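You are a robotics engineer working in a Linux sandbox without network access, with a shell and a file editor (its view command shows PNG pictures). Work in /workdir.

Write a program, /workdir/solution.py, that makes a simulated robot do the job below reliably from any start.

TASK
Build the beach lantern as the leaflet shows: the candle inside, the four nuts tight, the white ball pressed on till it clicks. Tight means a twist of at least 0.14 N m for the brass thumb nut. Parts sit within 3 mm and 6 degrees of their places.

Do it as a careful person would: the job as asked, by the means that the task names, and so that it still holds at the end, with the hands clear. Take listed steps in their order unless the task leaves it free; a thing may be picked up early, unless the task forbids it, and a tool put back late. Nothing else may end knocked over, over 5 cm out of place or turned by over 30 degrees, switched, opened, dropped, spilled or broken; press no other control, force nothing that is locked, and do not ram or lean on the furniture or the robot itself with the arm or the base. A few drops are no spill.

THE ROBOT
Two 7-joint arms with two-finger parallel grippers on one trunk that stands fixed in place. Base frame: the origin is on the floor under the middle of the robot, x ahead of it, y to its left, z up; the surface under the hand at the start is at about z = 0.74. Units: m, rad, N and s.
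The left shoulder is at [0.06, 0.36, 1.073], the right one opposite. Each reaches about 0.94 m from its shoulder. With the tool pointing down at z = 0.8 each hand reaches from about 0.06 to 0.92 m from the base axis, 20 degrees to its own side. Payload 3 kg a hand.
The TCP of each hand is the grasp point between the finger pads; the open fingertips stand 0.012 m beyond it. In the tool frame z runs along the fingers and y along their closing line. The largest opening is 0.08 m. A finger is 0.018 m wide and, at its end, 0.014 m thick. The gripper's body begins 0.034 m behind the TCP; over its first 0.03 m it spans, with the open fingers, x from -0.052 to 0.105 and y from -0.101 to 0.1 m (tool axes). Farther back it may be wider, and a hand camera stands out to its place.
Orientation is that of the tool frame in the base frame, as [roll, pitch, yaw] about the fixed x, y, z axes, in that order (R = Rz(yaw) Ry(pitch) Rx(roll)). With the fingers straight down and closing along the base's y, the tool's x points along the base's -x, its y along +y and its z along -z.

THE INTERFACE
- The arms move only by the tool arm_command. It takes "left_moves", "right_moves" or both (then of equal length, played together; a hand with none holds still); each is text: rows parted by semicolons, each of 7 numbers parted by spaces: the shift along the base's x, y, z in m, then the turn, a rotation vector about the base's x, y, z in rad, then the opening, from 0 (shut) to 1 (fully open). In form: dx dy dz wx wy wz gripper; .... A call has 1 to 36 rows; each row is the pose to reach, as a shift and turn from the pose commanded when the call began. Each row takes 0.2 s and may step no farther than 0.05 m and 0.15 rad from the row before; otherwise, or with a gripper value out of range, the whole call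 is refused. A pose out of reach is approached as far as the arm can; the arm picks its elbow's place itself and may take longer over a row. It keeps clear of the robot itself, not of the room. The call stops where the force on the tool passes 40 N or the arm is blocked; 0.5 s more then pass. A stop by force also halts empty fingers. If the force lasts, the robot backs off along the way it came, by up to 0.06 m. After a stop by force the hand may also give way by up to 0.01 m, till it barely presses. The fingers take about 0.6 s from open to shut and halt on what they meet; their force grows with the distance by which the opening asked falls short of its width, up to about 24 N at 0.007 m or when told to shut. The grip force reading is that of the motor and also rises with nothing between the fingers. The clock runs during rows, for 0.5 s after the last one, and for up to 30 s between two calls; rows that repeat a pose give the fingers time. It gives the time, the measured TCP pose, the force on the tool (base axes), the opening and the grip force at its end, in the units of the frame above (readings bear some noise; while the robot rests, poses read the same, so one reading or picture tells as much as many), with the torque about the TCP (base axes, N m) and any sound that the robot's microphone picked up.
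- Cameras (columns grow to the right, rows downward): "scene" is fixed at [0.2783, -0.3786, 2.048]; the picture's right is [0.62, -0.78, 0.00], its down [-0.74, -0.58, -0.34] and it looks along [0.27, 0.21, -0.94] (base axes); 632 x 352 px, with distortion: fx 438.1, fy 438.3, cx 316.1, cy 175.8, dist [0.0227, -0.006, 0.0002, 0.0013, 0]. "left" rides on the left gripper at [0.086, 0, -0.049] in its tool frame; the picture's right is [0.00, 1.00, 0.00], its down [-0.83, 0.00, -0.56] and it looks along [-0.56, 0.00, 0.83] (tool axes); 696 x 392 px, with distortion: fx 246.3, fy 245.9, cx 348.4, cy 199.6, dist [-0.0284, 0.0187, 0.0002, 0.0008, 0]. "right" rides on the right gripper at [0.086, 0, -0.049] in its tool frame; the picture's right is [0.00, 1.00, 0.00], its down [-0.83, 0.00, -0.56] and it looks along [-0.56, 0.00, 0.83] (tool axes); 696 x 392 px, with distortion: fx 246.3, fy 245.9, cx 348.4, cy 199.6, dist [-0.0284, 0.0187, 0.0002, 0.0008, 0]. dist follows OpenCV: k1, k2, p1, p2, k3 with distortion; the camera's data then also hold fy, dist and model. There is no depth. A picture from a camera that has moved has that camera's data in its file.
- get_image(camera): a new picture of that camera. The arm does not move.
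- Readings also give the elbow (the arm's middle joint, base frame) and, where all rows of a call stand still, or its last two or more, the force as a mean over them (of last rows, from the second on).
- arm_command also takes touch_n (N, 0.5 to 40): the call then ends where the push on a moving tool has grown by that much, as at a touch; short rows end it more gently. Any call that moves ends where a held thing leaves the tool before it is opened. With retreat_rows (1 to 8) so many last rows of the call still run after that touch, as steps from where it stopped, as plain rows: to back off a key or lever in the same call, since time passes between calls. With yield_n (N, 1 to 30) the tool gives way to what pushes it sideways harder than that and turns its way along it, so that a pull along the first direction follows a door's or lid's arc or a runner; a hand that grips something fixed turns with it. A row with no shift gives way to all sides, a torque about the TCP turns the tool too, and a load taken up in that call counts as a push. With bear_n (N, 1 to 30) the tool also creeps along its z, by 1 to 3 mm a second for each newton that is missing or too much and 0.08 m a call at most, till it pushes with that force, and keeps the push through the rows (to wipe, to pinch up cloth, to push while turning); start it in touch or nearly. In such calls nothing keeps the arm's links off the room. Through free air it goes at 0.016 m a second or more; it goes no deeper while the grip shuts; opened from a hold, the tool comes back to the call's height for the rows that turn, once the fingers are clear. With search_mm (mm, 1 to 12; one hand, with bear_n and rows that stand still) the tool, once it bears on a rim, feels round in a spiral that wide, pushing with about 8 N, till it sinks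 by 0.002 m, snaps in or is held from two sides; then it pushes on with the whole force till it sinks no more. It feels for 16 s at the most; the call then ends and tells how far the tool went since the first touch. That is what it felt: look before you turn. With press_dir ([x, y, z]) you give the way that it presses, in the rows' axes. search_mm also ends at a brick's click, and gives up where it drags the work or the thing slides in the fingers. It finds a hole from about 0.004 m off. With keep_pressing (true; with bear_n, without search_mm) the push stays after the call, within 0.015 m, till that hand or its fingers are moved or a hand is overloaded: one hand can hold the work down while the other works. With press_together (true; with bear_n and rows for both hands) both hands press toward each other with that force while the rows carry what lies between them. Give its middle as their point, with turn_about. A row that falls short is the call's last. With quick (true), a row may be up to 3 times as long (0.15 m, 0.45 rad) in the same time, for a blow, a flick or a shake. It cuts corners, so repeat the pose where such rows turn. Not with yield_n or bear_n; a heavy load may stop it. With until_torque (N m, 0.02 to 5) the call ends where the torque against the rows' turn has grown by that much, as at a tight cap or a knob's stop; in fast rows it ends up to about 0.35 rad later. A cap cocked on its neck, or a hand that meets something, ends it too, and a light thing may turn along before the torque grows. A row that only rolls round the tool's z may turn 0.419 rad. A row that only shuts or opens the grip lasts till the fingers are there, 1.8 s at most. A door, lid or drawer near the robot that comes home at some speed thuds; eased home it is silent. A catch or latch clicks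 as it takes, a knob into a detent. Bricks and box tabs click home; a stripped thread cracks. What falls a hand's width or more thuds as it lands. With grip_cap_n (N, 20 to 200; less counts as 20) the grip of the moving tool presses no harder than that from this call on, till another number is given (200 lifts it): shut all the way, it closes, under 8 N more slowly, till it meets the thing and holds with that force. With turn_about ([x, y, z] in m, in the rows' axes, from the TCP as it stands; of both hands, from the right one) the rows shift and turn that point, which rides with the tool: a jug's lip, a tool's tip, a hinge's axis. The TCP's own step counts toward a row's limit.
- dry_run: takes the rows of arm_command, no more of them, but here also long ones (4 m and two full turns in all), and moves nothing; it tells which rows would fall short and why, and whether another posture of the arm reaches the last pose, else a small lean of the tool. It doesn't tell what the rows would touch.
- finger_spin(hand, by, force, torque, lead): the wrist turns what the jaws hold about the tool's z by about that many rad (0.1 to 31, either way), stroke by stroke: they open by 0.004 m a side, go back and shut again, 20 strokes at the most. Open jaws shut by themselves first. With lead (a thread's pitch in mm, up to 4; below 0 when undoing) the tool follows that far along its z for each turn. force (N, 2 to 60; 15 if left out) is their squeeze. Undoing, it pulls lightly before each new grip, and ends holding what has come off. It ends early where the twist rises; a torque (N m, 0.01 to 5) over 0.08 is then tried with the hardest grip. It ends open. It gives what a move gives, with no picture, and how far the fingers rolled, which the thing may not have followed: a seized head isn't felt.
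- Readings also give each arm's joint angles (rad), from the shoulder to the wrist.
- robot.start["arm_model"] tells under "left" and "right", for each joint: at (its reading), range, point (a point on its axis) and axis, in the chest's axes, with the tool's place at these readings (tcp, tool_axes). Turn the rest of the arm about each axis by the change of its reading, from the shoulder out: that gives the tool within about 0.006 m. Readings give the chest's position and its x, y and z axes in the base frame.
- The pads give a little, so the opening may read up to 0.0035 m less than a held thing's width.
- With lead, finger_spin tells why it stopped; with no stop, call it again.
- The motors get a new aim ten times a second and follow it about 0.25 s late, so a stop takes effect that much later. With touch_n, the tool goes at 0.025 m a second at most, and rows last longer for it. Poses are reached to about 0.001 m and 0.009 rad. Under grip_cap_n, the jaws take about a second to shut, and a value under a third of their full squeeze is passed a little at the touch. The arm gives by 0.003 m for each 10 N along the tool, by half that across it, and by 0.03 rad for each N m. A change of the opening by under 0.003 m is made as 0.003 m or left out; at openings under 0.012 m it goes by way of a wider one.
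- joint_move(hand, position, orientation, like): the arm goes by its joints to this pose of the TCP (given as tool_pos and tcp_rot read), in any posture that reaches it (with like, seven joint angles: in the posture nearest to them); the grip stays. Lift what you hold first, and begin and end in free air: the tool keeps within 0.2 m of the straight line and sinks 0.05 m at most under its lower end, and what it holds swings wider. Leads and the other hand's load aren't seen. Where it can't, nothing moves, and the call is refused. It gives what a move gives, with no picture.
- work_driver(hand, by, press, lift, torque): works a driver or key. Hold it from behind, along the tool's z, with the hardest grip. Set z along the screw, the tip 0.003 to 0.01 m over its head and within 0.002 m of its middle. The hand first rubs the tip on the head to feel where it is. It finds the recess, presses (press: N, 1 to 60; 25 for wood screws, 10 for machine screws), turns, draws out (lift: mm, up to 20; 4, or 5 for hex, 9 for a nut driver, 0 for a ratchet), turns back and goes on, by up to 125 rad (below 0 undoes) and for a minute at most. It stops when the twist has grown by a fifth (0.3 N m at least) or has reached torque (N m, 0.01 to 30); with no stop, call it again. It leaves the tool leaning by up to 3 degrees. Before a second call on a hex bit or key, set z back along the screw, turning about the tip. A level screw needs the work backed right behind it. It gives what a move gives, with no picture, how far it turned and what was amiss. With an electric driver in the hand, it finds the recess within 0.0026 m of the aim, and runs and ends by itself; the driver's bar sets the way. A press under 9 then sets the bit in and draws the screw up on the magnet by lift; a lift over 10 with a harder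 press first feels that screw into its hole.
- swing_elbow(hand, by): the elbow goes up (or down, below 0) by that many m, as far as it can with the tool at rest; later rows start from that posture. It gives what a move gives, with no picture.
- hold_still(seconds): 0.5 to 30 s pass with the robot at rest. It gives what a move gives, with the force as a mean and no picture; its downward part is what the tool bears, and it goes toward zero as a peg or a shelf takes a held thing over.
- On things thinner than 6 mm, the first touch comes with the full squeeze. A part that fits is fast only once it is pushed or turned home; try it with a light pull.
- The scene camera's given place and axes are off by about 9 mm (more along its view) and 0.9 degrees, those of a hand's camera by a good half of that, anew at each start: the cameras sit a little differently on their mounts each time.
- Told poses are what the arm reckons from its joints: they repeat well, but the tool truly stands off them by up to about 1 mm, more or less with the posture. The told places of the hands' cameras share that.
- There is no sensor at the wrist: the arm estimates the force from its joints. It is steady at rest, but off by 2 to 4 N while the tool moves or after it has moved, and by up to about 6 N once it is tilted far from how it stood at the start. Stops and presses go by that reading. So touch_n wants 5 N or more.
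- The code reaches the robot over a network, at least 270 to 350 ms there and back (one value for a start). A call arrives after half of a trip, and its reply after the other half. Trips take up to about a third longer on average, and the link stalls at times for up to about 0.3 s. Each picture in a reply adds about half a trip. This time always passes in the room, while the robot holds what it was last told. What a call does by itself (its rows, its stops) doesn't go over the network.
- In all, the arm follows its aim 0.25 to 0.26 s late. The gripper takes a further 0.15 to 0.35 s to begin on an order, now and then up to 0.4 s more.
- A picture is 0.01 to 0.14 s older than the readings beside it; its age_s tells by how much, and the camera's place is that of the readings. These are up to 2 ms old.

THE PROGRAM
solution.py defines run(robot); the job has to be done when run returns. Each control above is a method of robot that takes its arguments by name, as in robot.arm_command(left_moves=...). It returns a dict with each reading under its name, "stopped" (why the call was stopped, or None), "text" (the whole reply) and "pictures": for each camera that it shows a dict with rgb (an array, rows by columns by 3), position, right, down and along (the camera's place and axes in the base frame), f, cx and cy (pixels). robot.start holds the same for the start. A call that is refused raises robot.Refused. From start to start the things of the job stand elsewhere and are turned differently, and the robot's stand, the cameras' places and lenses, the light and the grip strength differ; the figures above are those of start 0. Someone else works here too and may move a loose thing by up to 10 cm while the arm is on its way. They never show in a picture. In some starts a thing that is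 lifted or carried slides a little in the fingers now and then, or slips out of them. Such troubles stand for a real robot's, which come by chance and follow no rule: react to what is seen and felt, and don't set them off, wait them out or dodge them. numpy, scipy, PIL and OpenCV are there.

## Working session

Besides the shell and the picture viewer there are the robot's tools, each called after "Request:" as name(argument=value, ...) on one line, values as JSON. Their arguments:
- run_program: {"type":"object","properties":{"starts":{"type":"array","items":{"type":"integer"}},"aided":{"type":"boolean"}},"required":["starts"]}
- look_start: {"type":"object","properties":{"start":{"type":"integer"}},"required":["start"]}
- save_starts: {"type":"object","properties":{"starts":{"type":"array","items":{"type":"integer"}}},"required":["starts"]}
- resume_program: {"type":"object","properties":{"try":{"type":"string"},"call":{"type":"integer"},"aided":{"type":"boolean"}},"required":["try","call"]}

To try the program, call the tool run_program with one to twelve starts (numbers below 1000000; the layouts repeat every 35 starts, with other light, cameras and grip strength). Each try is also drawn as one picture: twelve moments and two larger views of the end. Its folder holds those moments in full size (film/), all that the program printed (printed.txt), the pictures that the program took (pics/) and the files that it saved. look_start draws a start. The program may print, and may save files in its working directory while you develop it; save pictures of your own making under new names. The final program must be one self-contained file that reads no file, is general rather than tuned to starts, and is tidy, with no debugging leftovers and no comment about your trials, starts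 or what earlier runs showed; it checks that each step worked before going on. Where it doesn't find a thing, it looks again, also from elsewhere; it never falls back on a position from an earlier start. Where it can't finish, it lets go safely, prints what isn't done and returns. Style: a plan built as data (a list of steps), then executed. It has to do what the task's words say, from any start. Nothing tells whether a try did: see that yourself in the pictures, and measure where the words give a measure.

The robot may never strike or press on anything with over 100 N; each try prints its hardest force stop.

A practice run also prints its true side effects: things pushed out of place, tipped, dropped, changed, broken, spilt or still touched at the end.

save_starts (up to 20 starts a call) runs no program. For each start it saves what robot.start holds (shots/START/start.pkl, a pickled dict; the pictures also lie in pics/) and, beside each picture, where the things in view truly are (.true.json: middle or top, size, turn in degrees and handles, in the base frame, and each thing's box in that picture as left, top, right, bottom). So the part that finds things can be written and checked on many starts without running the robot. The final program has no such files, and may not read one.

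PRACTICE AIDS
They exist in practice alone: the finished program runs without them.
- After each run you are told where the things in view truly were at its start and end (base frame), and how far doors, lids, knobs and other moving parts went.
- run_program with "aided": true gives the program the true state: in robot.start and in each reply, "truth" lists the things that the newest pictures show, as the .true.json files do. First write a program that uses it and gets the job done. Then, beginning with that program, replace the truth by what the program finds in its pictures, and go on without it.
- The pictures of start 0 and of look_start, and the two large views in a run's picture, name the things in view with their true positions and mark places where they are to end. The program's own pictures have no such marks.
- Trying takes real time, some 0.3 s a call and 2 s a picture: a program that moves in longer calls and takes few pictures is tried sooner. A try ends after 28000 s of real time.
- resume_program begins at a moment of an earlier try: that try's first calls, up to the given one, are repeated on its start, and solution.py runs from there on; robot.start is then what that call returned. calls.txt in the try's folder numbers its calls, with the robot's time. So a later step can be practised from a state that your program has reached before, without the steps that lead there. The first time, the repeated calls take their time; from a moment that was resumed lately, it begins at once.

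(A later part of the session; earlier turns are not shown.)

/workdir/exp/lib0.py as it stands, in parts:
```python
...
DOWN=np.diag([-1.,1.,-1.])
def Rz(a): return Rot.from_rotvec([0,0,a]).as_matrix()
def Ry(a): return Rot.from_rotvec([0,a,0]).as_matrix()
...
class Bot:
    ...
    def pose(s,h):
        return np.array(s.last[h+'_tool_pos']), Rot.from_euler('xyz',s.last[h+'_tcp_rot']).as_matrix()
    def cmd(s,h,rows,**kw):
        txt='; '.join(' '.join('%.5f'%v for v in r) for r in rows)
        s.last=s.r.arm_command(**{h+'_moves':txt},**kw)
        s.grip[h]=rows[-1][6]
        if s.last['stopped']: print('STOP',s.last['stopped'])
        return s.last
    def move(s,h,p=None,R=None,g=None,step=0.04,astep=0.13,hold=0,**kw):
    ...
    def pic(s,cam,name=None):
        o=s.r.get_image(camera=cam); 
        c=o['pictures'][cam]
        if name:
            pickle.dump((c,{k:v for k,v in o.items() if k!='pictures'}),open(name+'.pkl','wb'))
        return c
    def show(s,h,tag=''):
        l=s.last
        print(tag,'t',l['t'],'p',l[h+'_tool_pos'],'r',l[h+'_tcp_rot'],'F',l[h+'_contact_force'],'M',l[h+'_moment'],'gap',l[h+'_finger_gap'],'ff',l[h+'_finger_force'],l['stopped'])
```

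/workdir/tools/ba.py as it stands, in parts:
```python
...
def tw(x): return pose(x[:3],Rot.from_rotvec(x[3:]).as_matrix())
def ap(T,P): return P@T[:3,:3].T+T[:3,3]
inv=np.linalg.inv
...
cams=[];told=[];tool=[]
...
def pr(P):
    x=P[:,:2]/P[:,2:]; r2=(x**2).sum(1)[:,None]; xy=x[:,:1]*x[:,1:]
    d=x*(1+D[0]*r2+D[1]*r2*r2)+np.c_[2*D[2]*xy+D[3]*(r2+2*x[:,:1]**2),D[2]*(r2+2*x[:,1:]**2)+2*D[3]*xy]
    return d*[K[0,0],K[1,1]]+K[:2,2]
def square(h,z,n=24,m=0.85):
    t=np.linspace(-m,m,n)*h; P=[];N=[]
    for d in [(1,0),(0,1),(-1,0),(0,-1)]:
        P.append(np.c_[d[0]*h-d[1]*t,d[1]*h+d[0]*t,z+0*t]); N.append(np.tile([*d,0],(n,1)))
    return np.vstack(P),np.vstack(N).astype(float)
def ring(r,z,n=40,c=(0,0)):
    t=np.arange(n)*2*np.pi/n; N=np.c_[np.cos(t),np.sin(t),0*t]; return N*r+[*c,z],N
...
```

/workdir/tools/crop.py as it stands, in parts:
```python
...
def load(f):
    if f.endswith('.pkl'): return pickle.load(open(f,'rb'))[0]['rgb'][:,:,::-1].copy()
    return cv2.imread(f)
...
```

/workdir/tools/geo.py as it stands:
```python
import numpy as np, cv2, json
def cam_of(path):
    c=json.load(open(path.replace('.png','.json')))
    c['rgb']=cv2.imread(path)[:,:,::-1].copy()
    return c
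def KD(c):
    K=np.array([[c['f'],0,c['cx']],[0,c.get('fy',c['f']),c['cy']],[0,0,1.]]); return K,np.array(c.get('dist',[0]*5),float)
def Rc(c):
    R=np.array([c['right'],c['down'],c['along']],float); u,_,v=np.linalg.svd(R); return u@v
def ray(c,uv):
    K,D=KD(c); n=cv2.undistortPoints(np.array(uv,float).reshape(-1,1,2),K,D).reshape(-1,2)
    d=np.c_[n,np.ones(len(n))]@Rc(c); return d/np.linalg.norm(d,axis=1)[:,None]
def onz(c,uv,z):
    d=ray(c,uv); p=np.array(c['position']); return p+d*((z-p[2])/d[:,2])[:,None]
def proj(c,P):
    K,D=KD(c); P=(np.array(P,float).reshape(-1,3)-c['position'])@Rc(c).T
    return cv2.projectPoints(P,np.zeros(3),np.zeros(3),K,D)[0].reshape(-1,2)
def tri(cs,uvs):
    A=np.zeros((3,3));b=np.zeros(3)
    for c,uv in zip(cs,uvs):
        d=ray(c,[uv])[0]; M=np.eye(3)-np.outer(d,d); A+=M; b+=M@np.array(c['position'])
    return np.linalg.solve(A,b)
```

View /workdir/view/a.png

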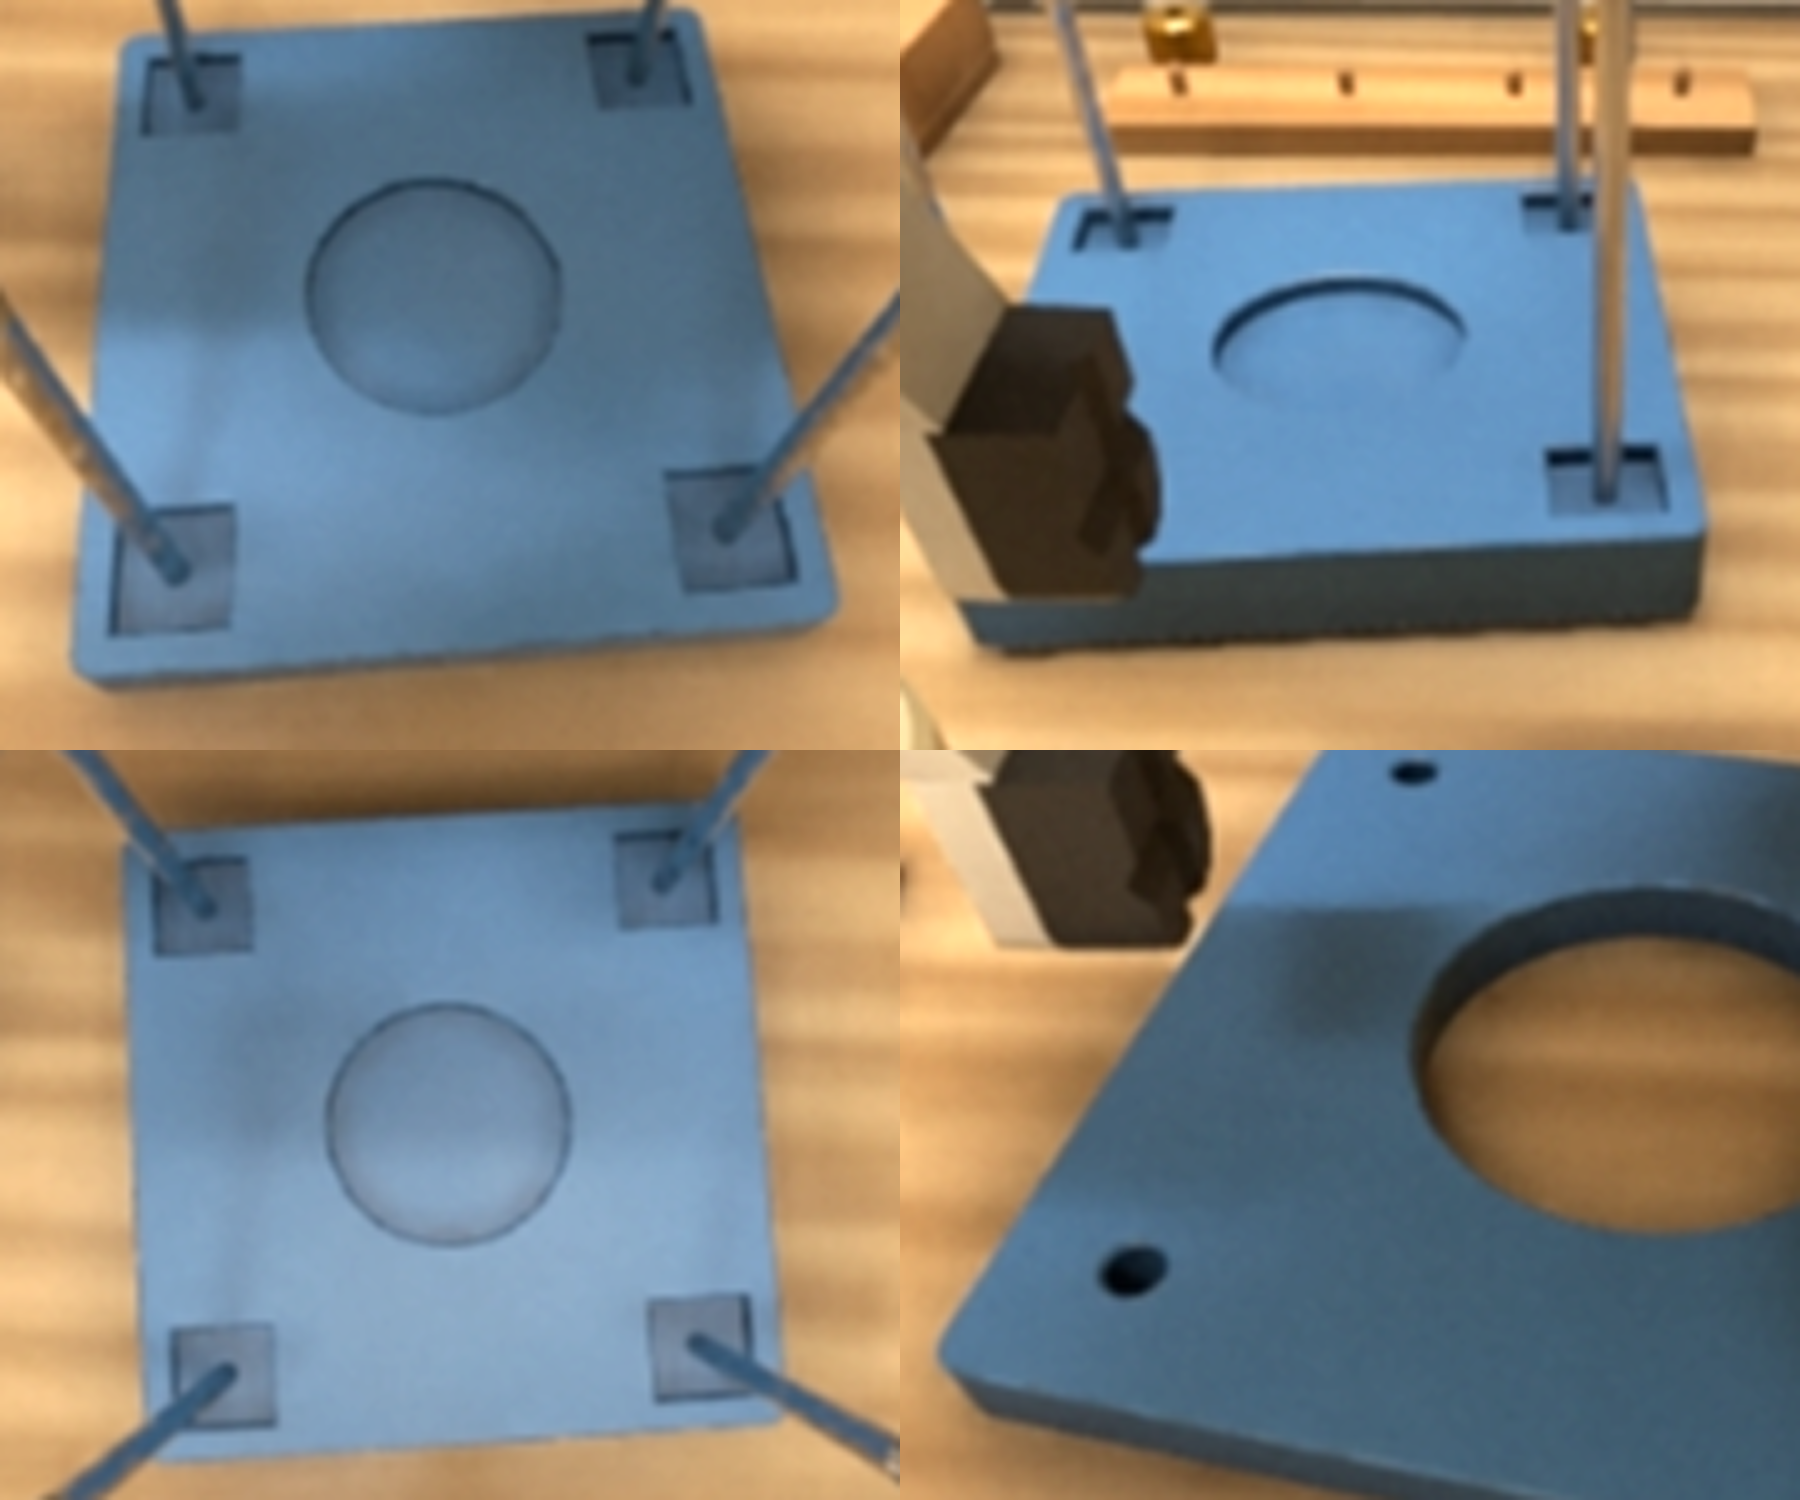

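```bash
cd /workdir; cat > tools/ba2.py <<'E'
from ba import *
import sys
GAM=float(sys.argv[1])
def model(g,which):
    P=[];N=[];kind=[]
    def add(p,n,k): P.append(p);N.append(n);kind.append(np.full(len(p),k))
    h,R,a,b=g[4*which:4*which+4]
    add(*square(h,0),0)
    p,n=ring(R,0); add(p,-n,1)
    for sx in(-1,1):
        for sy in(-1,1):
            p,n=square(b,0,3,0.6) if which==0 else ring(b,0,8)
            add(p+[sx*a,sy*a,0],-n,2)
    return np.vstack(P),np.vstack(N),np.concatenate(kind)
def measure(img,uv,n,L):
    s=np.arange(-L-1.5,L+1.51,0.25); t=n[:,::-1]*[1,-1]
    prof=0
    for o in(-1,0,1):
        q=uv[:,None]+n[:,None]*s[None,:,None]+o*t[:,None]
        prof=prof+cv2.remap(img,q[...,0].astype('f4'),q[...,1].astype('f4'),cv2.INTER_CUBIC)/3
    sc=-(prof[:,4:]-prof[:,:-4])[...,2]; s=s[2:-2]
    k=sc[:,1:-1].argmax(1)+1; i=np.arange(len(k))
    w=np.clip(sc-0.5*sc[i,k][:,None],0,None)*(abs(s[None]-s[k][:,None])<2)
    off=(w*s).sum(1)/(w.sum(1)+1e-9)
    ok=(sc[i,k]>0.08*prof[...,2].max(1))&(uv[:,0]>5)&(uv[:,0]<690)&(uv[:,1]>5)&(uv[:,1]<386)
    return off,ok
G0=np.array([0.063,0.024,0.048,0.01,0.063,0.030,0.048,0.0035])
def solve(src,sig_p,sig_r,idx,verbose=False):
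    n=len(idx)
    x=np.r_[[.002,.002,-.005,-.005,-.005,-.005],[0.627,-0.096,0.758,0,0,np.radians(-86)],[0.742,-0.299,0.75,0,0,np.radians(-102)],G0,np.zeros(6*n)]
    def cam(x,k): return src[idx[k]]@tw(x[26+6*k:32+6*k])@tw(x[:6])
    def obj(x,j): return tw(x[6+6*j:12+6*j])
    for Ls in [5,3,2,2,1.5]:
        obs=[]
        for k in range(n):
            img=(cams[idx[k]]['rgb'].astype('f4')/255)**GAM
            for j in (0,1):
                T=inv(cam(x,k))@obj(x,j)
                P,N,kind=model(x[18:26],j)
                if ap(T,P)[:,2].min()<0.05: continue
                uv=pr(ap(T,P)); tg=pr(ap(T,P+1e-4*np.cross([0,0,1],N)))-uv; nn=tg[:,::-1]*[1,-1]; nn/=np.linalg.norm(nn,axis=1)[:,None]
                nn*=np.sign(((pr(ap(T,P+1e-4*N))-uv)*nn).sum(1))[:,None]
                off,ok=measure(img,uv,nn,Ls)
                obs.append((k,j,ok,uv+nn*off[:,None],nn,kind))
        def res(x):
            M=[model(x[18:26],j)[0] for j in(0,1)]
            return np.concatenate([(((pr(ap(inv(cam(x,k))@obj(x,j),M[j]))-m)*nn).sum(1))[ok] for k,j,ok,m,nn,kind in obs])
        sp=np.r_[[.005]*3,[.01]*3,[1,1,1,.003,.003,1]*2,[.003]*8,([sig_p]*3+[sig_r]*3)*n]; x0=np.r_[np.zeros(6),[0.627,-0.096,0.758,0,0,0],[0.742,-0.299,0.75,0,0,0],G0,np.zeros(6*n)]
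        r=res(x); J=np.array([(res(x+1e-6*e)-r)/1e-6 for e in np.eye(len(x))]).T; dx=np.zeros(len(x))
        for it in range(8):
            e=r+J@dx; sc=max(0.15,1.48*np.median(abs(e))); w=1/(1+(e/(2*sc))**2)**2/0.4**2
            dx=np.linalg.solve(J.T@(J*w[:,None])+np.diag(sp**-2.),-J.T@(w*r)-(x-x0)/sp**2)
        x=x+dx
    r=res(x); print('mad px %.3f'%(np.median(abs(r))*1.48),len(r))
    print('E',(x[:6]*1e3).round(2),'\nbase',x[6:12],'\nframe',x[12:18],'\ngeom',(x[18:26]*1e3).round(2))
    if verbose: print((x[26:].reshape(-1,6)*1e3).round(2))
    return x
A=list(range(13))
for name,src in [('camera',told),('tool',tool)]:
    print(name); x=solve(src,1e-6,1e-6,A)
print('camera loose'); solve(told,0.0005,0.001,A,True)
print('j7 only'); solve(told,1e-6,1e-6,[0,1,4,5,6,7])
E
cd tools; sed -i "s#'runs/#'/workdir/runs/#g" ba.py; time python3 ba2.py 1; python3 ba2.py 2.2 | grep -v '^ *\['
```

```text
camera
mad px 0.402 3976
E [ 2.63  3.17 -7.92 -8.16 -4.59 -9.23] 
base [ 0.6267 -0.0957  0.7584  0.0003 -0.0018 -1.4965] 
frame [ 0.742  -0.2986  0.749   0.0015 -0.005  -1.7784] 
geom [62.32 24.28 46.86 10.09 62.92 29.64 46.78  3.09]
tool
mad px 0.604 3980
E [  2.2    3.9   -6.51  -6.92  -2.54 -11.45] 
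base [ 0.6273 -0.0958  0.7606  0.0006  0.0017 -1.4921] 
frame [ 0.742  -0.2956  0.751   0.0029 -0.0046 -1.7738] 
geom [61.53 23.97 46.24  9.95 62.15 29.14 46.17  3.06]
camera loose
mad px 0.331 3982
E [ 2.87  3.27 -7.22 -6.8  -6.2  -6.22] 
base [ 0.6267 -0.0958  0.7579 -0.0002  0.0007 -1.4995] 
frame [ 0.7416 -0.2993  0.7479  0.0006 -0.0031 -1.7818] 
geom [62.26 24.28 46.81 10.08 62.98 29.64 46.85  3.06]
[[-0.09  0.11 -0.27  0.2   0.07  0.05]
 [-0.35  0.09 -0.1   0.33  0.73 -0.66]
 [-0.08 -0.06 -0.04  0.31  0.37 -0.27]
 [-0.22 -0.17  0.07 -0.    0.74 -0.85]
 [-0.33  0.27  0.12 -0.09 -0.22  0.37]
 [-0.16 -0.1  -0.29  0.12  0.28  0.37]
 [ 0.05 -0.21  0.08  0.38 -0.23  0.32]
 [ 0.07 -0.15  0.15 -0.18 -0.3  -0.05]
 [ 0.3   0.05  0.15 -0.28 -0.08 -0.77]
 [ 0.17 -0.03 -0.02  0.31  0.12  0.29]
 [ 0.17 -0.29 -0.3  -0.92 -1.59  0.96]
 [ 0.21  0.14  0.23 -0.35  0.24  0.05]
 [ 0.29  0.38  0.15  0.09 -0.18  0.12]]
j7 only
mad px 0.349 1693
E [ 3.3  -1.28 -1.64 -6.35 -8.35 -5.45] 
base [ 0.6267 -0.0956  0.7489  0.0004  0.0016 -1.5016] 
frame [ 0.7421 -0.3011  0.7388 -0.0007 -0.0031 -1.7842] 
geom [62.69 24.45 47.17 10.16 63.5  30.09 47.28  3.05]
camera
mad px 0.383 4108
E [ 2.74  3.28 -7.53 -7.62 -5.25 -8.33] 
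base [ 0.6267 -0.0957  0.7584 -0.001  -0.0007 -1.4977] 
frame [ 0.7415 -0.2983  0.7487  0.0025 -0.0012 -1.7788] 
geom [61.95 24.32 46.79 10.15 62.12 30.32 46.79  3.37]
tool
mad px 0.560 4102
E [ 2.34  3.79 -6.1  -6.85 -3.54 -9.91] 
base [ 0.6273 -0.0958  0.7603 -0.0025  0.0024 -1.4942] 
frame [ 0.7416 -0.2957  0.7502  0.0028  0.0014 -1.7756] 
geom [61.19 24.02 46.22 10.03 61.53 29.99 46.28  3.36]
camera loose
mad px 0.297 4104
E [ 2.91  3.45 -7.37 -7.05 -6.3  -6.59] 
base [ 0.6268 -0.0957  0.7585 -0.0011  0.001  -1.4995] 
frame [ 0.741  -0.2984  0.7487  0.002  -0.0009 -1.7811] 
geom [61.93 24.32 46.77 10.15 62.05 30.27 46.73  3.38]
j7 only
mad px 0.313 1743
E [ 3.28 -1.39 -0.88 -6.24 -7.91 -7.01] 
base [ 0.6268 -0.0956  0.749  -0.0012  0.0008 -1.5003] 
frame [ 0.7418 -0.2996  0.7389  0.0015  0.0005 -1.7817] 
geom [62.25 24.44 47.02 10.21 62.54 30.58 47.1   3.43]
real	0m7.015s
user	0m9.105s
sys	0m0.227s
```

```bash
cd /workdir; cat > exp/e3.py <<'E'
def run(robot):
    b=Bot(robot)
    b.move('left',[0.5,0.4,1.09])
    b.move('right',[0.615,-0.096,0.905],DOWN,hold=2); b.show('right')
    k=[0]
    def rel(d,w=(0,0,0),n=1):
        b.cmd('right',[[*d,*w,1.0]]*n)
        c=b.pic('right','s%02d'%k[0]); k[0]+=1
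        print('REL',list(d),list(w),b.last['right_tool_pos'],b.last['right_tcp_rot'],c['position'].tolist(),c['along'].tolist())
    rel([0,0,0])
    for i in range(6): rel([0,0.0003,0])
    for i in range(3): rel([0,-0.0003,-0.002])
    for i in range(3): rel([0,-0.0003,0.002])
    for i in range(4): rel([0,0,0],[0.002,0,0])
    for i in range(2): rel([0,0,0.003],[-0.004,0,0])
    # touch the table
    b.move('right',[0.55,-0.28,0.92],DOWN,g=0.2)
    b.move('right',[0.55,-0.28,0.762],DOWN,hold=2); b.show('right'); b.pic('right','t0')
    o=b.move('right',[0.55,-0.28,0.745],DOWN,step=0.001,touch_n=5); b.show('right'); print(o['text']); b.pic('right','t1')
    b.cmd('right',[[0,0,0,0,0,0,0.2]]*3); b.show('right')
    for i in range(3): b.cmd('right',[[0,0,0.001,0,0,0,0.2]]*2); b.show('right','up1')
    b.move('right',[0.55,-0.28,0.92],DOWN,g=0.5)
    # rod nearest to the right shoulder
    yaw=-1.4995; c=np.array([0.6275,-0.0958]); u=np.array([np.cos(yaw),np.sin(yaw)]); v=np.array([-u[1],u[0]])
    rod=c+0.047*u-0.047*v; print('rod',rod)
    d=c-rod; a=np.arctan2(d[1],d[0])-np.pi/2
    R=Rz(a)@DOWN
    b.move('right',[*rod,0.92],R); b.move('right',[*rod,0.853],R,hold=2); b.pic('right','r0'); b.show('right')
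    b.move('right',g=0.0,hold=3); b.show('right'); b.pic('right','r1')
    o=robot.hold_still(seconds=1); print(o['right_contact_force'],o['right_moment'])
    b.move('right',[*rod,0.873],R,step=0.005,hold=2); b.show('right'); b.pic('right','r2')
    o=robot.hold_still(seconds=1); print(o['right_contact_force'],o['right_moment'])
    b.move('right',[rod[0]-0.05,rod[1]-0.13,0.873],Rz(a+0.6)@DOWN,step=0.02,hold=2); b.show('right'); b.pic('right','r3')
    o=b.move('right',[rod[0]-0.05,rod[1]-0.13,0.848],step=0.002,touch_n=6); b.show('right'); b.pic('right','r4')
    b.move('right',g=0.5,hold=3); b.move('right',[rod[0]-0.05,rod[1]-0.13,0.95]); b.pic('right','r5')
    print(robot.dry_run(right_moves='0.45 0 -0.1 0 0 0 1')['text'])
E
cat exp/lib0.py exp/e3.py > solution.py
```

```text
(no output)
```

Request:
run_program(starts=[0])

```text
start 0: the program ran to its end; ended at 72 s after 67 calls; force stops 0; side effects: none; picture: runs/006_start0/film.png
truly, at the start (base frame, m): lantern base middle [0.628, -0.096, 0.809], turned -86.0 degrees; grooved post middle [0.66, 0.034, 0.802], turned -82.0 degrees; sea-glass pane middle [0.756, 0.054, 0.795], turned -3.0 degrees; grooved post middle [0.653, 0.083, 0.802], turned -82.0 degrees; sea-glass pane middle [0.759, 0.104, 0.795], turned -3.0 degrees; grooved post middle [0.646, 0.133, 0.802], turned -82.0 degrees; sea-glass pane middle [0.762, 0.154, 0.795], turned -3.0 degrees; grooved post middle [0.639, 0.182, 0.802], turned -82.0 degrees; sea-glass pane middle [0.765, 0.204, 0.795], turned -3.0 degrees; brass candle cup middle [0.486, -0.144, 0.749], turned 26.0 degrees; cream votive candle middle [0.489, -0.053, 0.769], turned -21.0 degrees; top frame middle [0.744, -0.299, 0.745], turned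 -102.0 degrees; copper hood middle [0.634, -0.442, 0.768], turned 156.0 degrees; brass thumb nut middle [0.604, 0.258, 0.746], turned -80.0 degrees; brass thumb nut middle [0.81, -0.028, 0.746], turned 147.0 degrees; brass thumb nut middle [0.883, -0.343, 0.746], turned -138.0 degrees
truly, at the end (base frame, m): lantern base middle [0.543, -0.211, 0.809], turned -52.0 degrees; grooved post middle [0.66, 0.034, 0.802], turned -82.0 degrees; sea-glass pane middle [0.756, 0.054, 0.795], turned -3.0 degrees; grooved post middle [0.653, 0.083, 0.802], turned -82.0 degrees; sea-glass pane middle [0.759, 0.104, 0.795], turned -3.0 degrees; grooved post middle [0.646, 0.133, 0.802], turned -82.0 degrees; sea-glass pane middle [0.762, 0.154, 0.795], turned -3.0 degrees; grooved post middle [0.639, 0.182, 0.802], turned -82.0 degrees; sea-glass pane middle [0.765, 0.204, 0.795], turned -3.0 degrees; brass candle cup middle [0.486, -0.144, 0.749], turned 26.0 degrees; cream votive candle middle [0.489, -0.053, 0.769], turned -21.0 degrees; top frame middle [0.744, -0.299, 0.745], turned -102.0 degrees; copper hood middle [0.634, -0.442, 0.768], turned 156.0 degrees; brass thumb nut middle [0.604, 0.258, 0.746], turned -80.0 degrees; brass thumb nut middle [0.81, -0.028, 0.746], turned 147.0 degrees; brass thumb nut middle [0.883, -0.343, 0.746], turned -138.0 degrees
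1]
left_finger_gap: 0.0799
left_finger_force: 0.1
left_joint angles: [0.103, -0.34, -0.18, 2.381, -0.066, 1.098, -0.033]
left_elbow: [0.032, 0.378, 1.3979]
right_tool_pos: [0.5496, -0.2802, 0.7521]
right_tcp_rot: [3.14, -0.003, -3.136]
right_contact_force: [1.7, -0.2, -1.2]
right_moment: [-0.15, 0.29, 0.28]
right_finger_gap: 0.0165
right_finger_force: 0.1
right_joint angles: [0.106, 0.515, 0.044, 2.36, -0.072, 0.272, 0.208]
right_elbow: [0.2859, -0.3321, 1.3081]
right joints allow a turn about the tool's z of: [2.618, -4.538]
chest position: [0.0001, 0.0001, 1.073]
chest axes: [[1.0, 0.0, 0.0], [0.0, 1.0, 0.0], [0.0, 0.0, 1.0]]
stopped in row 14 (right hand): the force on the tool changed by as much as was asked; the commanded pose now lies on the row's line, as far along as the tool got
 t 43.0 p [0.5497, -0.2802, 0.7521] r [3.14, -0.002, -3.138] F [1.6, -0.3, -0.9] M [-0.15, 0.3, 0.27] gap 0.0165 ff 0.1 None
up1 t 44.1 p [0.5497, -0.2802, 0.7531] r [3.14, -0.002, -3.136] F [1.5, -0.7, -2.3] M [-0.09, 0.33, 0.1] gap 0.0165 ff 0.0 None
up1 t 45.3 p [0.5498, -0.28, 0.7543] r [3.14, -0.002, -3.136] F [1.1, -0.2, -2.6] M [-0.12, 0.28, 0.01] gap 0.0165 ff 0.0 None
up1 t 46.5 p [0.5498, -0.28, 0.7552] r [3.14, -0.003, -3.136] F [1.2, -0.5, -2.7] M [-0.06, 0.25, -0.1] gap 0.0165 ff 0.1 None
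rod [ 0.58396749 -0.14602869]
 t 51.9 p [0.5843, -0.1469, 0.8527] r [-3.14, -0.007, 2.427] F [0.7, 1.9, -1.8] M [-0.33, 0.24, 0.22] gap 0.0405 ff 0.1 None
 t 54.3 p [0.5842, -0.1469, 0.8529] r [3.142, -0.007, 2.429] F [1.1, 1.4, -1.7] M [-0.28, 0.09, 0.14] gap 0.0048 ff 24.4 None
[0.4, 1.3, -1.2] [-0.11, 0.25, 0.22]
 t 58.7 p [0.584, -0.146, 0.873] r [-3.138, 0.003, 2.43] F [0.2, -0.2, -4.9] M [-0.14, 0.42, -0.08] gap 0.0048 ff 24.6 None
[0.2, -0.3, -4.9] [-0.13, 0.4, -0.08]
 t 63.5 p [0.534, -0.2757, 0.873] r [3.14, 0.0, 3.023] F [0.5, 0.7, -3.8] M [-0.51, 0.25, 0.15] gap 0.0048 ff 24.2 None
STOP stopped in row 13 (right hand): the force on the tool changed by as much as was asked; the commanded pose now lies on the row's line, as far along as the tool got
 t 67.4 p [0.5349, -0.2767, 0.853] r [3.138, -0.002, 3.023] F [-0.9, 0.4, -4.2] M [-0.3, 0.1, 0.1] gap 0.0048 ff 24.4 stopped in row 13 (right hand): the force on the tool changed by as much as was asked; the commanded pose now lies on the row's line, as far along as the tool got
right hand would fall short: row 1 (row 1: the arm is stretched; short by 0.124 m and 0.0 rad; no clear posture reaches the last pose from here)
```

```bash
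cd /workdir; cat > tools/st.py <<'E'
import pickle,numpy as np,cv2
np.set_printoptions(precision=2,suppress=True,linewidth=200)
L=[l for l in open('/workdir/runs/006_start0/printed.txt') if l.startswith('REL')]
ref=None
for k,l in enumerate(L):
    d,w,p,r,cp,al=eval(l[4:].replace('] [','],['))
    im=pickle.load(open('/workdir/runs/006_start0/s%02d.pkl'%k,'rb'))[0]['rgb'][...,2].astype('f4')
    c=im[80:180,280:420]
    if ref is None: ref=c;p0=np.array(p);cp0=np.array(cp);r0=np.array(r);al0=np.array(al)
    W=np.eye(2,3,dtype='f4'); cv2.findTransformECC(ref,c,W,cv2.MOTION_TRANSLATION,(3,100,1e-6))
    dr=(np.array(r)-r0+np.pi)%(2*np.pi)-np.pi
    print(np.array(d)*1e3,np.array(w)*1e3,'tool',(np.array(p)-p0)*1e3,dr*1e3,'cam',(np.array(cp)-cp0)*1e3,(np.array(al)-al0)*1e3,'img y mm',round(float(-W[0,2]*0.205/246*1e3),2))
E
python3 tools/st.py
```

```text
[0. 0. 0.] [0. 0. 0.] tool [0. 0. 0.] [0. 0. 0.] cam [0. 0. 0.] [0. 0. 0.] img y mm -0.0
[0.  0.3 0. ] [0. 0. 0.] tool [0. 0. 0.] [ 0. -2.  0.] cam [0. 0. 0.] [0. 0. 0.] img y mm 0.01
[0.  0.3 0. ] [0. 0. 0.] tool [0. 0. 0.] [ 0. -2.  0.] cam [0. 0. 0.] [0. 0. 0.] img y mm 0.0
[0.  0.3 0. ] [0. 0. 0.] tool [0.8 0.7 0. ] [0. 0. 0.] cam [ 0.6  0.6 -0.1] [-0.2  0.3 -0.2] img y mm 0.59
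[0.  0.3 0. ] [0. 0. 0.] tool [ 0.   1.3 -0.1] [ 0. -2.  0.] cam [-0.1  1.6 -0.2] [-0.1  0.4 -0.1] img y mm 1.58
[0.  0.3 0. ] [0. 0. 0.] tool [ 0.   1.2 -0.1] [ 0. -2.  0.] cam [ 0.   1.6 -0.2] [-0.1  0.4 -0.1] img y mm 1.55
[0.  0.3 0. ] [0. 0. 0.] tool [ 0.   1.2 -0.1] [0. 0. 0.] cam [ 0.   1.6 -0.2] [-0.1  0.4 -0.1] img y mm 1.54
[ 0.  -0.3 -2. ] [0. 0. 0.] tool [ 0.2  1.5 -1.9] [ 0. -2.  0.] cam [-0.2  1.3 -2.1] [ 0.   0.4 -0.1] img y mm 1.23
[ 0.  -0.3 -2. ] [0. 0. 0.] tool [ 0.1  1.2 -4.1] [ 0. -2.  0.] cam [ 0.   1.4 -4. ] [0.1 0.3 0. ] img y mm 0.9
[ 0.  -0.3 -2. ] [0. 0. 0.] tool [ 0.9  0.5 -6.1] [0. 0. 0.] cam [ 0.7  0.6 -6.2] [0.2 0.3 0.1] img y mm -0.36
[ 0.  -0.3  2. ] [0. 0. 0.] tool [ 0.6  0.5 -4.1] [0. 0. 0.] cam [ 0.7  0.6 -3.8] [ 0.   0.3 -0.1] img y mm -0.07
[ 0.  -0.3  2. ] [0. 0. 0.] tool [ 0.5  0.5 -1.9] [0. 0. 0.] cam [ 0.5  0.5 -2.1] [-0.3 -0.1 -0.2] img y mm 0.23
[ 0.  -0.3  2. ] [0. 0. 0.] tool [0.  0.2 0.2] [0. 0. 0.] cam [-0.2  0.2  0.3] [0.2 0.4 0.1] img y mm 0.29
[0. 0. 0.] [2. 0. 0.] tool [0.  0.3 0.1] [ 0. -2.  0.] cam [-0.1  0.2  0.2] [0.1 0.3 0. ] img y mm 0.23
[0. 0. 0.] [2. 0. 0.] tool [0.  0.3 0.2] [ 0. -2.  0.] cam [-0.1  0.2  0.3] [0.1 0.3 0. ] img y mm 0.26
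[0. 0. 0.] [2. 0. 0.] tool [0.  0.3 0.1] [0. 0. 0.] cam [-0.1  0.2  0.2] [0.1 0.3 0. ] img y mm 0.26
[0. 0. 0.] [2. 0. 0.] tool [0.  0.3 0.1] [ 0. -2.  0.] cam [-0.1  0.2  0.2] [0.1 0.3 0. ] img y mm 0.26
[0. 0. 3.] [-4.  0.  0.] tool [0.1 0.3 2.7] [0. 0. 0.] cam [-0.4  0.4  2.6] [0.  0.3 0. ] img y mm 0.6
[0. 0. 3.] [-4.  0.  0.] tool [0.1 0.1 5.5] [0. 0. 0.] cam [-0.1  0.2  5.3] [ 0.1  0.1 -0.1] img y mm 1.05
```

```bash
cd /workdir; mkdir -p src; cat > exp/e4.py <<'E'
def both(b,L,R_):
    rows={}
    ds={}
    for h,(p,R) in (('left',L),('right',R_)):
        p0,R0=b.pose(h); ds[h]=(np.array(p)-p0,Rot.from_matrix(R@R0.T).as_rotvec())
    n=int(max(np.ceil(max(np.linalg.norm(d)/0.045,np.linalg.norm(w)/0.14)) for d,w in ds.values()))
    kw={h+'_moves':'; '.join(' '.join('%.5f'%v for v in [*(d*min(k,n)/n),*(w*min(k,n)/n),1.0]) for k in range(1,n+2)) for h,(d,w) in ds.items()}
    b.last=b.r.arm_command(**kw)
    if b.last['stopped']: print('STOP',b.last['stopped'])
def run(robot):
    b=Bot(robot); log=[]
    def pic(h,tag):
        c=b.pic(h); log.append((tag,h,c,{k:v for k,v in b.last.items() if k not in('pictures','text','truth')}))
    base=[t for t in robot.start['truth'] if t['name']=='lantern base'][0] if not isinstance(robot.start['truth'],dict) else None
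    print(type(robot.start['truth']))
    for x,yl,yr in [(0.42,0.26,-0.19),(0.42,0.05,-0.42),(0.70,0.05,-0.42),(0.70,0.26,-0.19)]:
        both(b,([x,yl,1.05],DOWN),([x,yr,1.05],DOWN)); pic('left','survey'); pic('right','survey')
    c=np.array(base['centre'][:2])
    for h,o,sg in (('right','left',-1),('left','right',1)):
        b.move(o,[0.42,-sg*0.42,1.05],DOWN)
        sh=np.array([0.06,sg*0.36]); d=c-sh; az=np.arctan2(d[1],d[0]); cc=sh+d*min(1,0.70/np.linalg.norm(d))
        for yaw,tilt in [(0,0),(-80,0),(0,0.4),(80,0),(0,-0.3)]:
            R=Rz(az+np.radians(yaw))@Ry(tilt)@DOWN
            p=np.r_[cc,0.93]
            if tilt>0: p[:2]-=d/np.linalg.norm(d)*0.03
            if tilt<0: p[:2]-=d/np.linalg.norm(d)*0.06
            b.move(h,p,R,hold=1); pic(h,'cal')
        b.move(h,[0.5,sg*0.2,0.98],DOWN,g=0.25,hold=2); pic(h,'grip')
        if abs(c[0]-0.628)<0.002:
            rng=np.random.default_rng(0); pic(h,'land0')
            b.move(h,[0.58,-0.03,1.0],DOWN,hold=2); pic(h,'land0')
            cur=np.zeros(3)
            for i in range(10):
                t=np.r_[rng.normal(0,0.001,2),0]; 
                n=[2,8][i%2]
                b.cmd(h,[[*(t-cur+[0,0,0.008]),0,0,0,0.25]]+[[*(t-cur+[0,0,0.008*(1-k/n)]),0,0,0,0.25] for k in range(0,n+1)]); cur=t
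                pic(h,'land %.5f %.5f'%tuple(t[:2]))
        b.move(h,[0.42,sg*0.42,1.05],DOWN,g=1.0)
    pickle.dump((log,robot.start['truth']),open('log.pkl','wb'))
E
cat exp/lib0.py exp/e4.py > solution.py
```

```text
(no output)
```

Request:
run_program(starts=[0,1,3,9,11,21], aided=true)

```text
start 0: the program ran to its end; ended at 125 s after 86 calls; force stops 0; side effects: none; picture: runs/007_start0/film.png
truly, at the start (base frame, m): lantern base middle [0.628, -0.096, 0.809], turned -86.0 degrees; grooved post middle [0.66, 0.034, 0.802], turned -82.0 degrees; sea-glass pane middle [0.756, 0.054, 0.795], turned -3.0 degrees; grooved post middle [0.653, 0.083, 0.802], turned -82.0 degrees; sea-glass pane middle [0.759, 0.104, 0.795], turned -3.0 degrees; grooved post middle [0.646, 0.133, 0.802], turned -82.0 degrees; sea-glass pane middle [0.762, 0.154, 0.795], turned -3.0 degrees; grooved post middle [0.639, 0.182, 0.802], turned -82.0 degrees; sea-glass pane middle [0.765, 0.204, 0.795], turned -3.0 degrees; brass candle cup middle [0.486, -0.144, 0.749], turned 26.0 degrees; cream votive candle middle [0.489, -0.053, 0.769], turned -21.0 degrees; top frame middle [0.744, -0.299, 0.745], turned -102.0 degrees; copper hood middle [0.634, -0.442, 0.768], turned 156.0 degrees; brass thumb nut middle [0.604, 0.258, 0.746], turned -80.0 degrees; brass thumb nut middle [0.81, -0.028, 0.746], turned 147.0 degrees; brass thumb nut middle [0.883, -0.343, 0.746], turned -138.0 degrees
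truly, at the end (base frame, m): lantern base middle [0.628, -0.096, 0.809], turned -86.0 degrees; grooved post middle [0.66, 0.034, 0.802], turned -82.0 degrees; sea-glass pane middle [0.756, 0.054, 0.795], turned -3.0 degrees; grooved post middle [0.653, 0.083, 0.802], turned -82.0 degrees; sea-glass pane middle [0.759, 0.104, 0.795], turned -3.0 degrees; grooved post middle [0.646, 0.133, 0.802], turned -82.0 degrees; sea-glass pane middle [0.762, 0.154, 0.795], turned -3.0 degrees; grooved post middle [0.639, 0.182, 0.802], turned -82.0 degrees; sea-glass pane middle [0.765, 0.204, 0.795], turned -3.0 degrees; brass candle cup middle [0.486, -0.144, 0.749], turned 26.0 degrees; cream votive candle middle [0.489, -0.053, 0.769], turned -21.0 degrees; top frame middle [0.744, -0.299, 0.745], turned -102.0 degrees; copper hood middle [0.634, -0.442, 0.768], turned 156.0 degrees; brass thumb nut middle [0.604, 0.258, 0.746], turned -80.0 degrees; brass thumb nut middle [0.81, -0.028, 0.746], turned 147.0 degrees; brass thumb nut middle [0.883, -0.343, 0.746], turned -138.0 degrees
<class 'list'>

start 1: the program ran to its end; ended at 68 s after 40 calls; force stops 0; side effects: none; picture: runs/007_start1/film.png
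truly, at the start (base frame, m): lantern base middle [0.559, -0.142, 0.809], turned -36.0 degrees; grooved post middle [0.591, 0.011, 0.802], turned -118.0 degrees; sea-glass pane middle [0.807, 0.0, 0.795], turned -2.0 degrees; grooved post middle [0.615, 0.056, 0.802], turned -118.0 degrees; sea-glass pane middle [0.808, 0.05, 0.795], turned -2.0 degrees; grooved post middle [0.638, 0.1, 0.802], turned -118.0 degrees; sea-glass pane middle [0.81, 0.1, 0.795], turned -2.0 degrees; grooved post middle [0.661, 0.144, 0.802], turned -118.0 degrees; sea-glass pane middle [0.811, 0.15, 0.795], turned -2.0 degrees; brass candle cup middle [0.576, -0.345, 0.749], turned 20.0 degrees; cream votive candle middle [0.835, -0.497, 0.769], turned 71.0 degrees; top frame middle [0.78, -0.35, 0.745], turned 0.0 degrees; copper hood middle [0.701, -0.525, 0.768], turned -124.0 degrees; brass thumb nut middle [0.756, -0.169, 0.746], turned -19.0 degrees; brass thumb nut middle [0.708, -0.207, 0.746], turned -79.0 degrees; brass thumb nut middle [0.556, -0.417, 0.746], turned 60.0 degrees
truly, at the end (base frame, m): lantern base middle [0.559, -0.142, 0.809], turned -36.0 degrees; grooved post middle [0.591, 0.011, 0.802], turned -118.0 degrees; sea-glass pane middle [0.807, 0.0, 0.795], turned -2.0 degrees; grooved post middle [0.615, 0.056, 0.802], turned -118.0 degrees; sea-glass pane middle [0.808, 0.05, 0.795], turned -2.0 degrees; grooved post middle [0.638, 0.1, 0.802], turned -118.0 degrees; sea-glass pane middle [0.81, 0.1, 0.795], turned -2.0 degrees; grooved post middle [0.661, 0.144, 0.802], turned -118.0 degrees; sea-glass pane middle [0.811, 0.15, 0.795], turned -2.0 degrees; brass candle cup middle [0.576, -0.345, 0.749], turned 20.0 degrees; cream votive candle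 middle [0.835, -0.497, 0.769], turned 71.0 degrees; top frame middle [0.78, -0.35, 0.745], turned 0.0 degrees; copper hood middle [0.701, -0.525, 0.768], turned -124.0 degrees; brass thumb nut middle [0.756, -0.169, 0.746], turned -19.0 degrees; brass thumb nut middle [0.708, -0.207, 0.746], turned -79.0 degrees; brass thumb nut middle [0.556, -0.417, 0.746], turned 60.0 degrees
<class 'list'>

start 3: the program ran to its end; ended at 66 s after 40 calls; force stops 0; side effects: none; picture: runs/007_start3/film.png
truly, at the start (base frame, m): lantern base middle [0.553, -0.027, 0.809], turned 176.0 degrees; grooved post middle [0.671, 0.098, 0.802], turned -89.0 degrees; sea-glass pane middle [0.816, 0.094, 0.795], turned 15.0 degrees; grooved post middle [0.671, 0.148, 0.802], turned -89.0 degrees; sea-glass pane middle [0.803, 0.142, 0.795], turned 15.0 degrees; grooved post middle [0.67, 0.198, 0.802], turned -89.0 degrees; sea-glass pane middle [0.79, 0.19, 0.795], turned 15.0 degrees; grooved post middle [0.669, 0.248, 0.802], turned -89.0 degrees; sea-glass pane middle [0.776, 0.238, 0.795], turned 15.0 degrees; brass candle cup middle [0.736, -0.349, 0.749], turned 68.0 degrees; cream votive candle middle [0.639, -0.364, 0.769], turned -85.0 degrees; top frame middle [0.791, -0.232, 0.745], turned -84.0 degrees; copper hood middle [0.646, -0.164, 0.768], turned 31.0 degrees; brass thumb nut middle [0.704, 0.012, 0.746], turned 104.0 degrees; brass thumb nut middle [0.682, -0.046, 0.746], turned 77.0 degrees; brass thumb nut middle [0.745, -0.047, 0.746], turned -149.0 degrees
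truly, at the end (base frame, m): lantern base middle [0.553, -0.027, 0.809], turned 176.0 degrees; grooved post middle [0.671, 0.098, 0.802], turned -89.0 degrees; sea-glass pane middle [0.816, 0.094, 0.795], turned 15.0 degrees; grooved post middle [0.671, 0.148, 0.802], turned -89.0 degrees; sea-glass pane middle [0.803, 0.142, 0.795], turned 15.0 degrees; grooved post middle [0.67, 0.198, 0.802], turned -89.0 degrees; sea-glass pane middle [0.79, 0.19, 0.795], turned 15.0 degrees; grooved post middle [0.669, 0.248, 0.802], turned -89.0 degrees; sea-glass pane middle [0.776, 0.238, 0.795], turned 15.0 degrees; brass candle cup middle [0.736, -0.349, 0.749], turned 68.0 degrees; cream votive candle middle [0.639, -0.364, 0.769], turned -85.0 degrees; top frame middle [0.791, -0.232, 0.745], turned -84.0 degrees; copper hood middle [0.646, -0.164, 0.768], turned 31.0 degrees; brass thumb nut middle [0.704, 0.012, 0.746], turned 104.0 degrees; brass thumb nut middle [0.682, -0.046, 0.746], turned 77.0 degrees; brass thumb nut middle [0.745, -0.047, 0.746], turned -149.0 degrees
<class 'list'>

start 9: the program ran to its end; ended at 68 s after 40 calls; force stops 0; side effects: none; picture: runs/007_start9/film.png
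truly, at the start (base frame, m): lantern base middle [0.749, -0.062, 0.809], turned -92.0 degrees; grooved post middle [0.72, 0.127, 0.802], turned -88.0 degrees; sea-glass pane middle [0.818, 0.103, 0.795], turned -12.0 degrees; grooved post middle [0.718, 0.177, 0.802], turned -88.0 degrees; sea-glass pane middle [0.828, 0.152, 0.795], turned -12.0 degrees; grooved post middle [0.716, 0.227, 0.802], turned -88.0 degrees; sea-glass pane middle [0.839, 0.201, 0.795], turned -12.0 degrees; grooved post middle [0.714, 0.277, 0.802], turned -88.0 degrees; sea-glass pane middle [0.849, 0.25, 0.795], turned -12.0 degrees; brass candle cup middle [0.67, -0.426, 0.749], turned -101.0 degrees; cream votive candle middle [0.558, -0.111, 0.769], turned 169.0 degrees; top frame middle [0.802, -0.273, 0.745], turned -6.0 degrees; copper hood middle [0.925, -0.434, 0.768], turned 127.0 degrees; brass thumb nut middle [0.867, -0.124, 0.754], turned -86.0 degrees; brass thumb nut middle [0.678, -0.204, 0.746], turned -152.0 degrees; brass thumb nut middle [0.658, 0.13, 0.746], turned -120.0 degrees
truly, at the end (base frame, m): lantern base middle [0.749, -0.062, 0.809], turned -92.0 degrees; grooved post middle [0.72, 0.127, 0.802], turned -88.0 degrees; sea-glass pane middle [0.818, 0.103, 0.795], turned -12.0 degrees; grooved post middle [0.718, 0.177, 0.802], turned -88.0 degrees; sea-glass pane middle [0.828, 0.152, 0.795], turned -12.0 degrees; grooved post middle [0.716, 0.227, 0.802], turned -88.0 degrees; sea-glass pane middle [0.839, 0.201, 0.795], turned -12.0 degrees; grooved post middle [0.714, 0.277, 0.802], turned -88.0 degrees; sea-glass pane middle [0.849, 0.25, 0.795], turned -12.0 degrees; brass candle cup middle [0.67, -0.426, 0.749], turned -101.0 degrees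; cream votive candle middle [0.558, -0.111, 0.769], turned 169.0 degrees; top frame middle [0.802, -0.273, 0.745], turned -6.0 degrees; copper hood middle [0.925, -0.434, 0.768], turned 127.0 degrees; brass thumb nut middle [0.867, -0.124, 0.754], turned -86.0 degrees; brass thumb nut middle [0.678, -0.204, 0.746], turned -152.0 degrees; brass thumb nut middle [0.658, 0.13, 0.746], turned -120.0 degrees
<class 'list'>

start 11: the program ran to its end; ended at 70 s after 40 calls; force stops 0; side effects: none; picture: runs/007_start11/film.png
truly, at the start (base frame, m): lantern base middle [0.653, -0.05, 0.809], turned -88.0 degrees; grooved post middle [0.57, 0.096, 0.802], turned -85.0 degrees; sea-glass pane middle [0.707, 0.146, 0.795], turned -1.0 degrees; grooved post middle [0.566, 0.146, 0.802], turned -85.0 degrees; sea-glass pane middle [0.708, 0.196, 0.795], turned -1.0 degrees; grooved post middle [0.561, 0.196, 0.802], turned -85.0 degrees; sea-glass pane middle [0.709, 0.246, 0.795], turned -1.0 degrees; grooved post middle [0.557, 0.246, 0.802], turned -85.0 degrees; sea-glass pane middle [0.71, 0.296, 0.795], turned -1.0 degrees; brass candle cup middle [0.441, -0.244, 0.749], turned 19.0 degrees; cream votive candle middle [0.529, -0.103, 0.769], turned 65.0 degrees; top frame middle [0.704, -0.245, 0.745], turned -95.0 degrees; copper hood middle [0.731, -0.459, 0.768], turned -41.0 degrees; brass thumb nut middle [0.658, 0.053, 0.746], turned -25.0 degrees; brass thumb nut middle [0.527, 0.032, 0.746], turned 64.0 degrees; brass thumb nut middle [0.603, -0.265, 0.746], turned -106.0 degrees
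truly, at the end (base frame, m): lantern base middle [0.653, -0.05, 0.809], turned -88.0 degrees; grooved post middle [0.57, 0.096, 0.802], turned -85.0 degrees; sea-glass pane middle [0.707, 0.146, 0.795], turned -1.0 degrees; grooved post middle [0.566, 0.146, 0.802], turned -85.0 degrees; sea-glass pane middle [0.708, 0.196, 0.795], turned -1.0 degrees; grooved post middle [0.561, 0.196, 0.802], turned -85.0 degrees; sea-glass pane middle [0.709, 0.246, 0.795], turned -1.0 degrees; grooved post middle [0.557, 0.246, 0.802], turned -85.0 degrees; sea-glass pane middle [0.71, 0.296, 0.795], turned -1.0 degrees; brass candle cup middle [0.441, -0.244, 0.749], turned 19.0 degrees; cream votive candle middle [0.529, -0.103, 0.769], turned 65.0 degrees; top frame middle [0.704, -0.245, 0.745], turned -95.0 degrees; copper hood middle [0.731, -0.459, 0.768], turned -41.0 degrees; brass thumb nut middle [0.658, 0.053, 0.746], turned -25.0 degrees; brass thumb nut middle [0.527, 0.032, 0.746], turned 64.0 degrees; brass thumb nut middle [0.603, -0.265, 0.746], turned -106.0 degrees
<class 'list'>

start 21: the program ran to its end; ended at 69 s after 40 calls; force stops 0; side effects: none; picture: runs/007_start21/film.png
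truly, at the start (base frame, m): lantern base middle [0.605, -0.064, 0.809], turned 19.0 degrees; grooved post middle [0.59, 0.123, 0.802], turned -100.0 degrees; sea-glass pane middle [0.745, 0.099, 0.795], turned -9.0 degrees; grooved post middle [0.598, 0.172, 0.802], turned -100.0 degrees; sea-glass pane middle [0.753, 0.148, 0.795], turned -9.0 degrees; grooved post middle [0.607, 0.222, 0.802], turned -100.0 degrees; sea-glass pane middle [0.761, 0.197, 0.795], turned -9.0 degrees; grooved post middle [0.616, 0.271, 0.802], turned -100.0 degrees; sea-glass pane middle [0.768, 0.247, 0.795], turned -9.0 degrees; brass candle cup middle [0.692, -0.231, 0.749], turned -168.0 degrees; cream votive candle middle [0.444, -0.251, 0.769], turned 136.0 degrees; top frame middle [0.901, -0.403, 0.745], turned 155.0 degrees; copper hood middle [0.561, -0.398, 0.768], turned -107.0 degrees; brass thumb nut middle [0.867, 0.274, 0.746], turned -7.0 degrees; brass thumb nut middle [0.759, -0.307, 0.746], turned 147.0 degrees; brass thumb nut middle [0.774, -0.202, 0.746], turned 157.0 degrees
truly, at the end (base frame, m): lantern base middle [0.605, -0.064, 0.809], turned 19.0 degrees; grooved post middle [0.59, 0.123, 0.802], turned -100.0 degrees; sea-glass pane middle [0.745, 0.099, 0.795], turned -9.0 degrees; grooved post middle [0.598, 0.172, 0.802], turned -100.0 degrees; sea-glass pane middle [0.753, 0.148, 0.795], turned -9.0 degrees; grooved post middle [0.607, 0.222, 0.802], turned -100.0 degrees; sea-glass pane middle [0.761, 0.197, 0.795], turned -9.0 degrees; grooved post middle [0.616, 0.271, 0.802], turned -100.0 degrees; sea-glass pane middle [0.768, 0.247, 0.795], turned -9.0 degrees; brass candle cup middle [0.692, -0.231, 0.749], turned -168.0 degrees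; cream votive candle middle [0.444, -0.251, 0.769], turned 136.0 degrees; top frame middle [0.901, -0.403, 0.745], turned 155.0 degrees; copper hood middle [0.561, -0.398, 0.768], turned -107.0 degrees; brass thumb nut middle [0.867, 0.274, 0.746], turned -7.0 degrees; brass thumb nut middle [0.759, -0.307, 0.746], turned 147.0 degrees; brass thumb nut middle [0.774, -0.202, 0.746], turned 157.0 degrees
<class 'list'>
```

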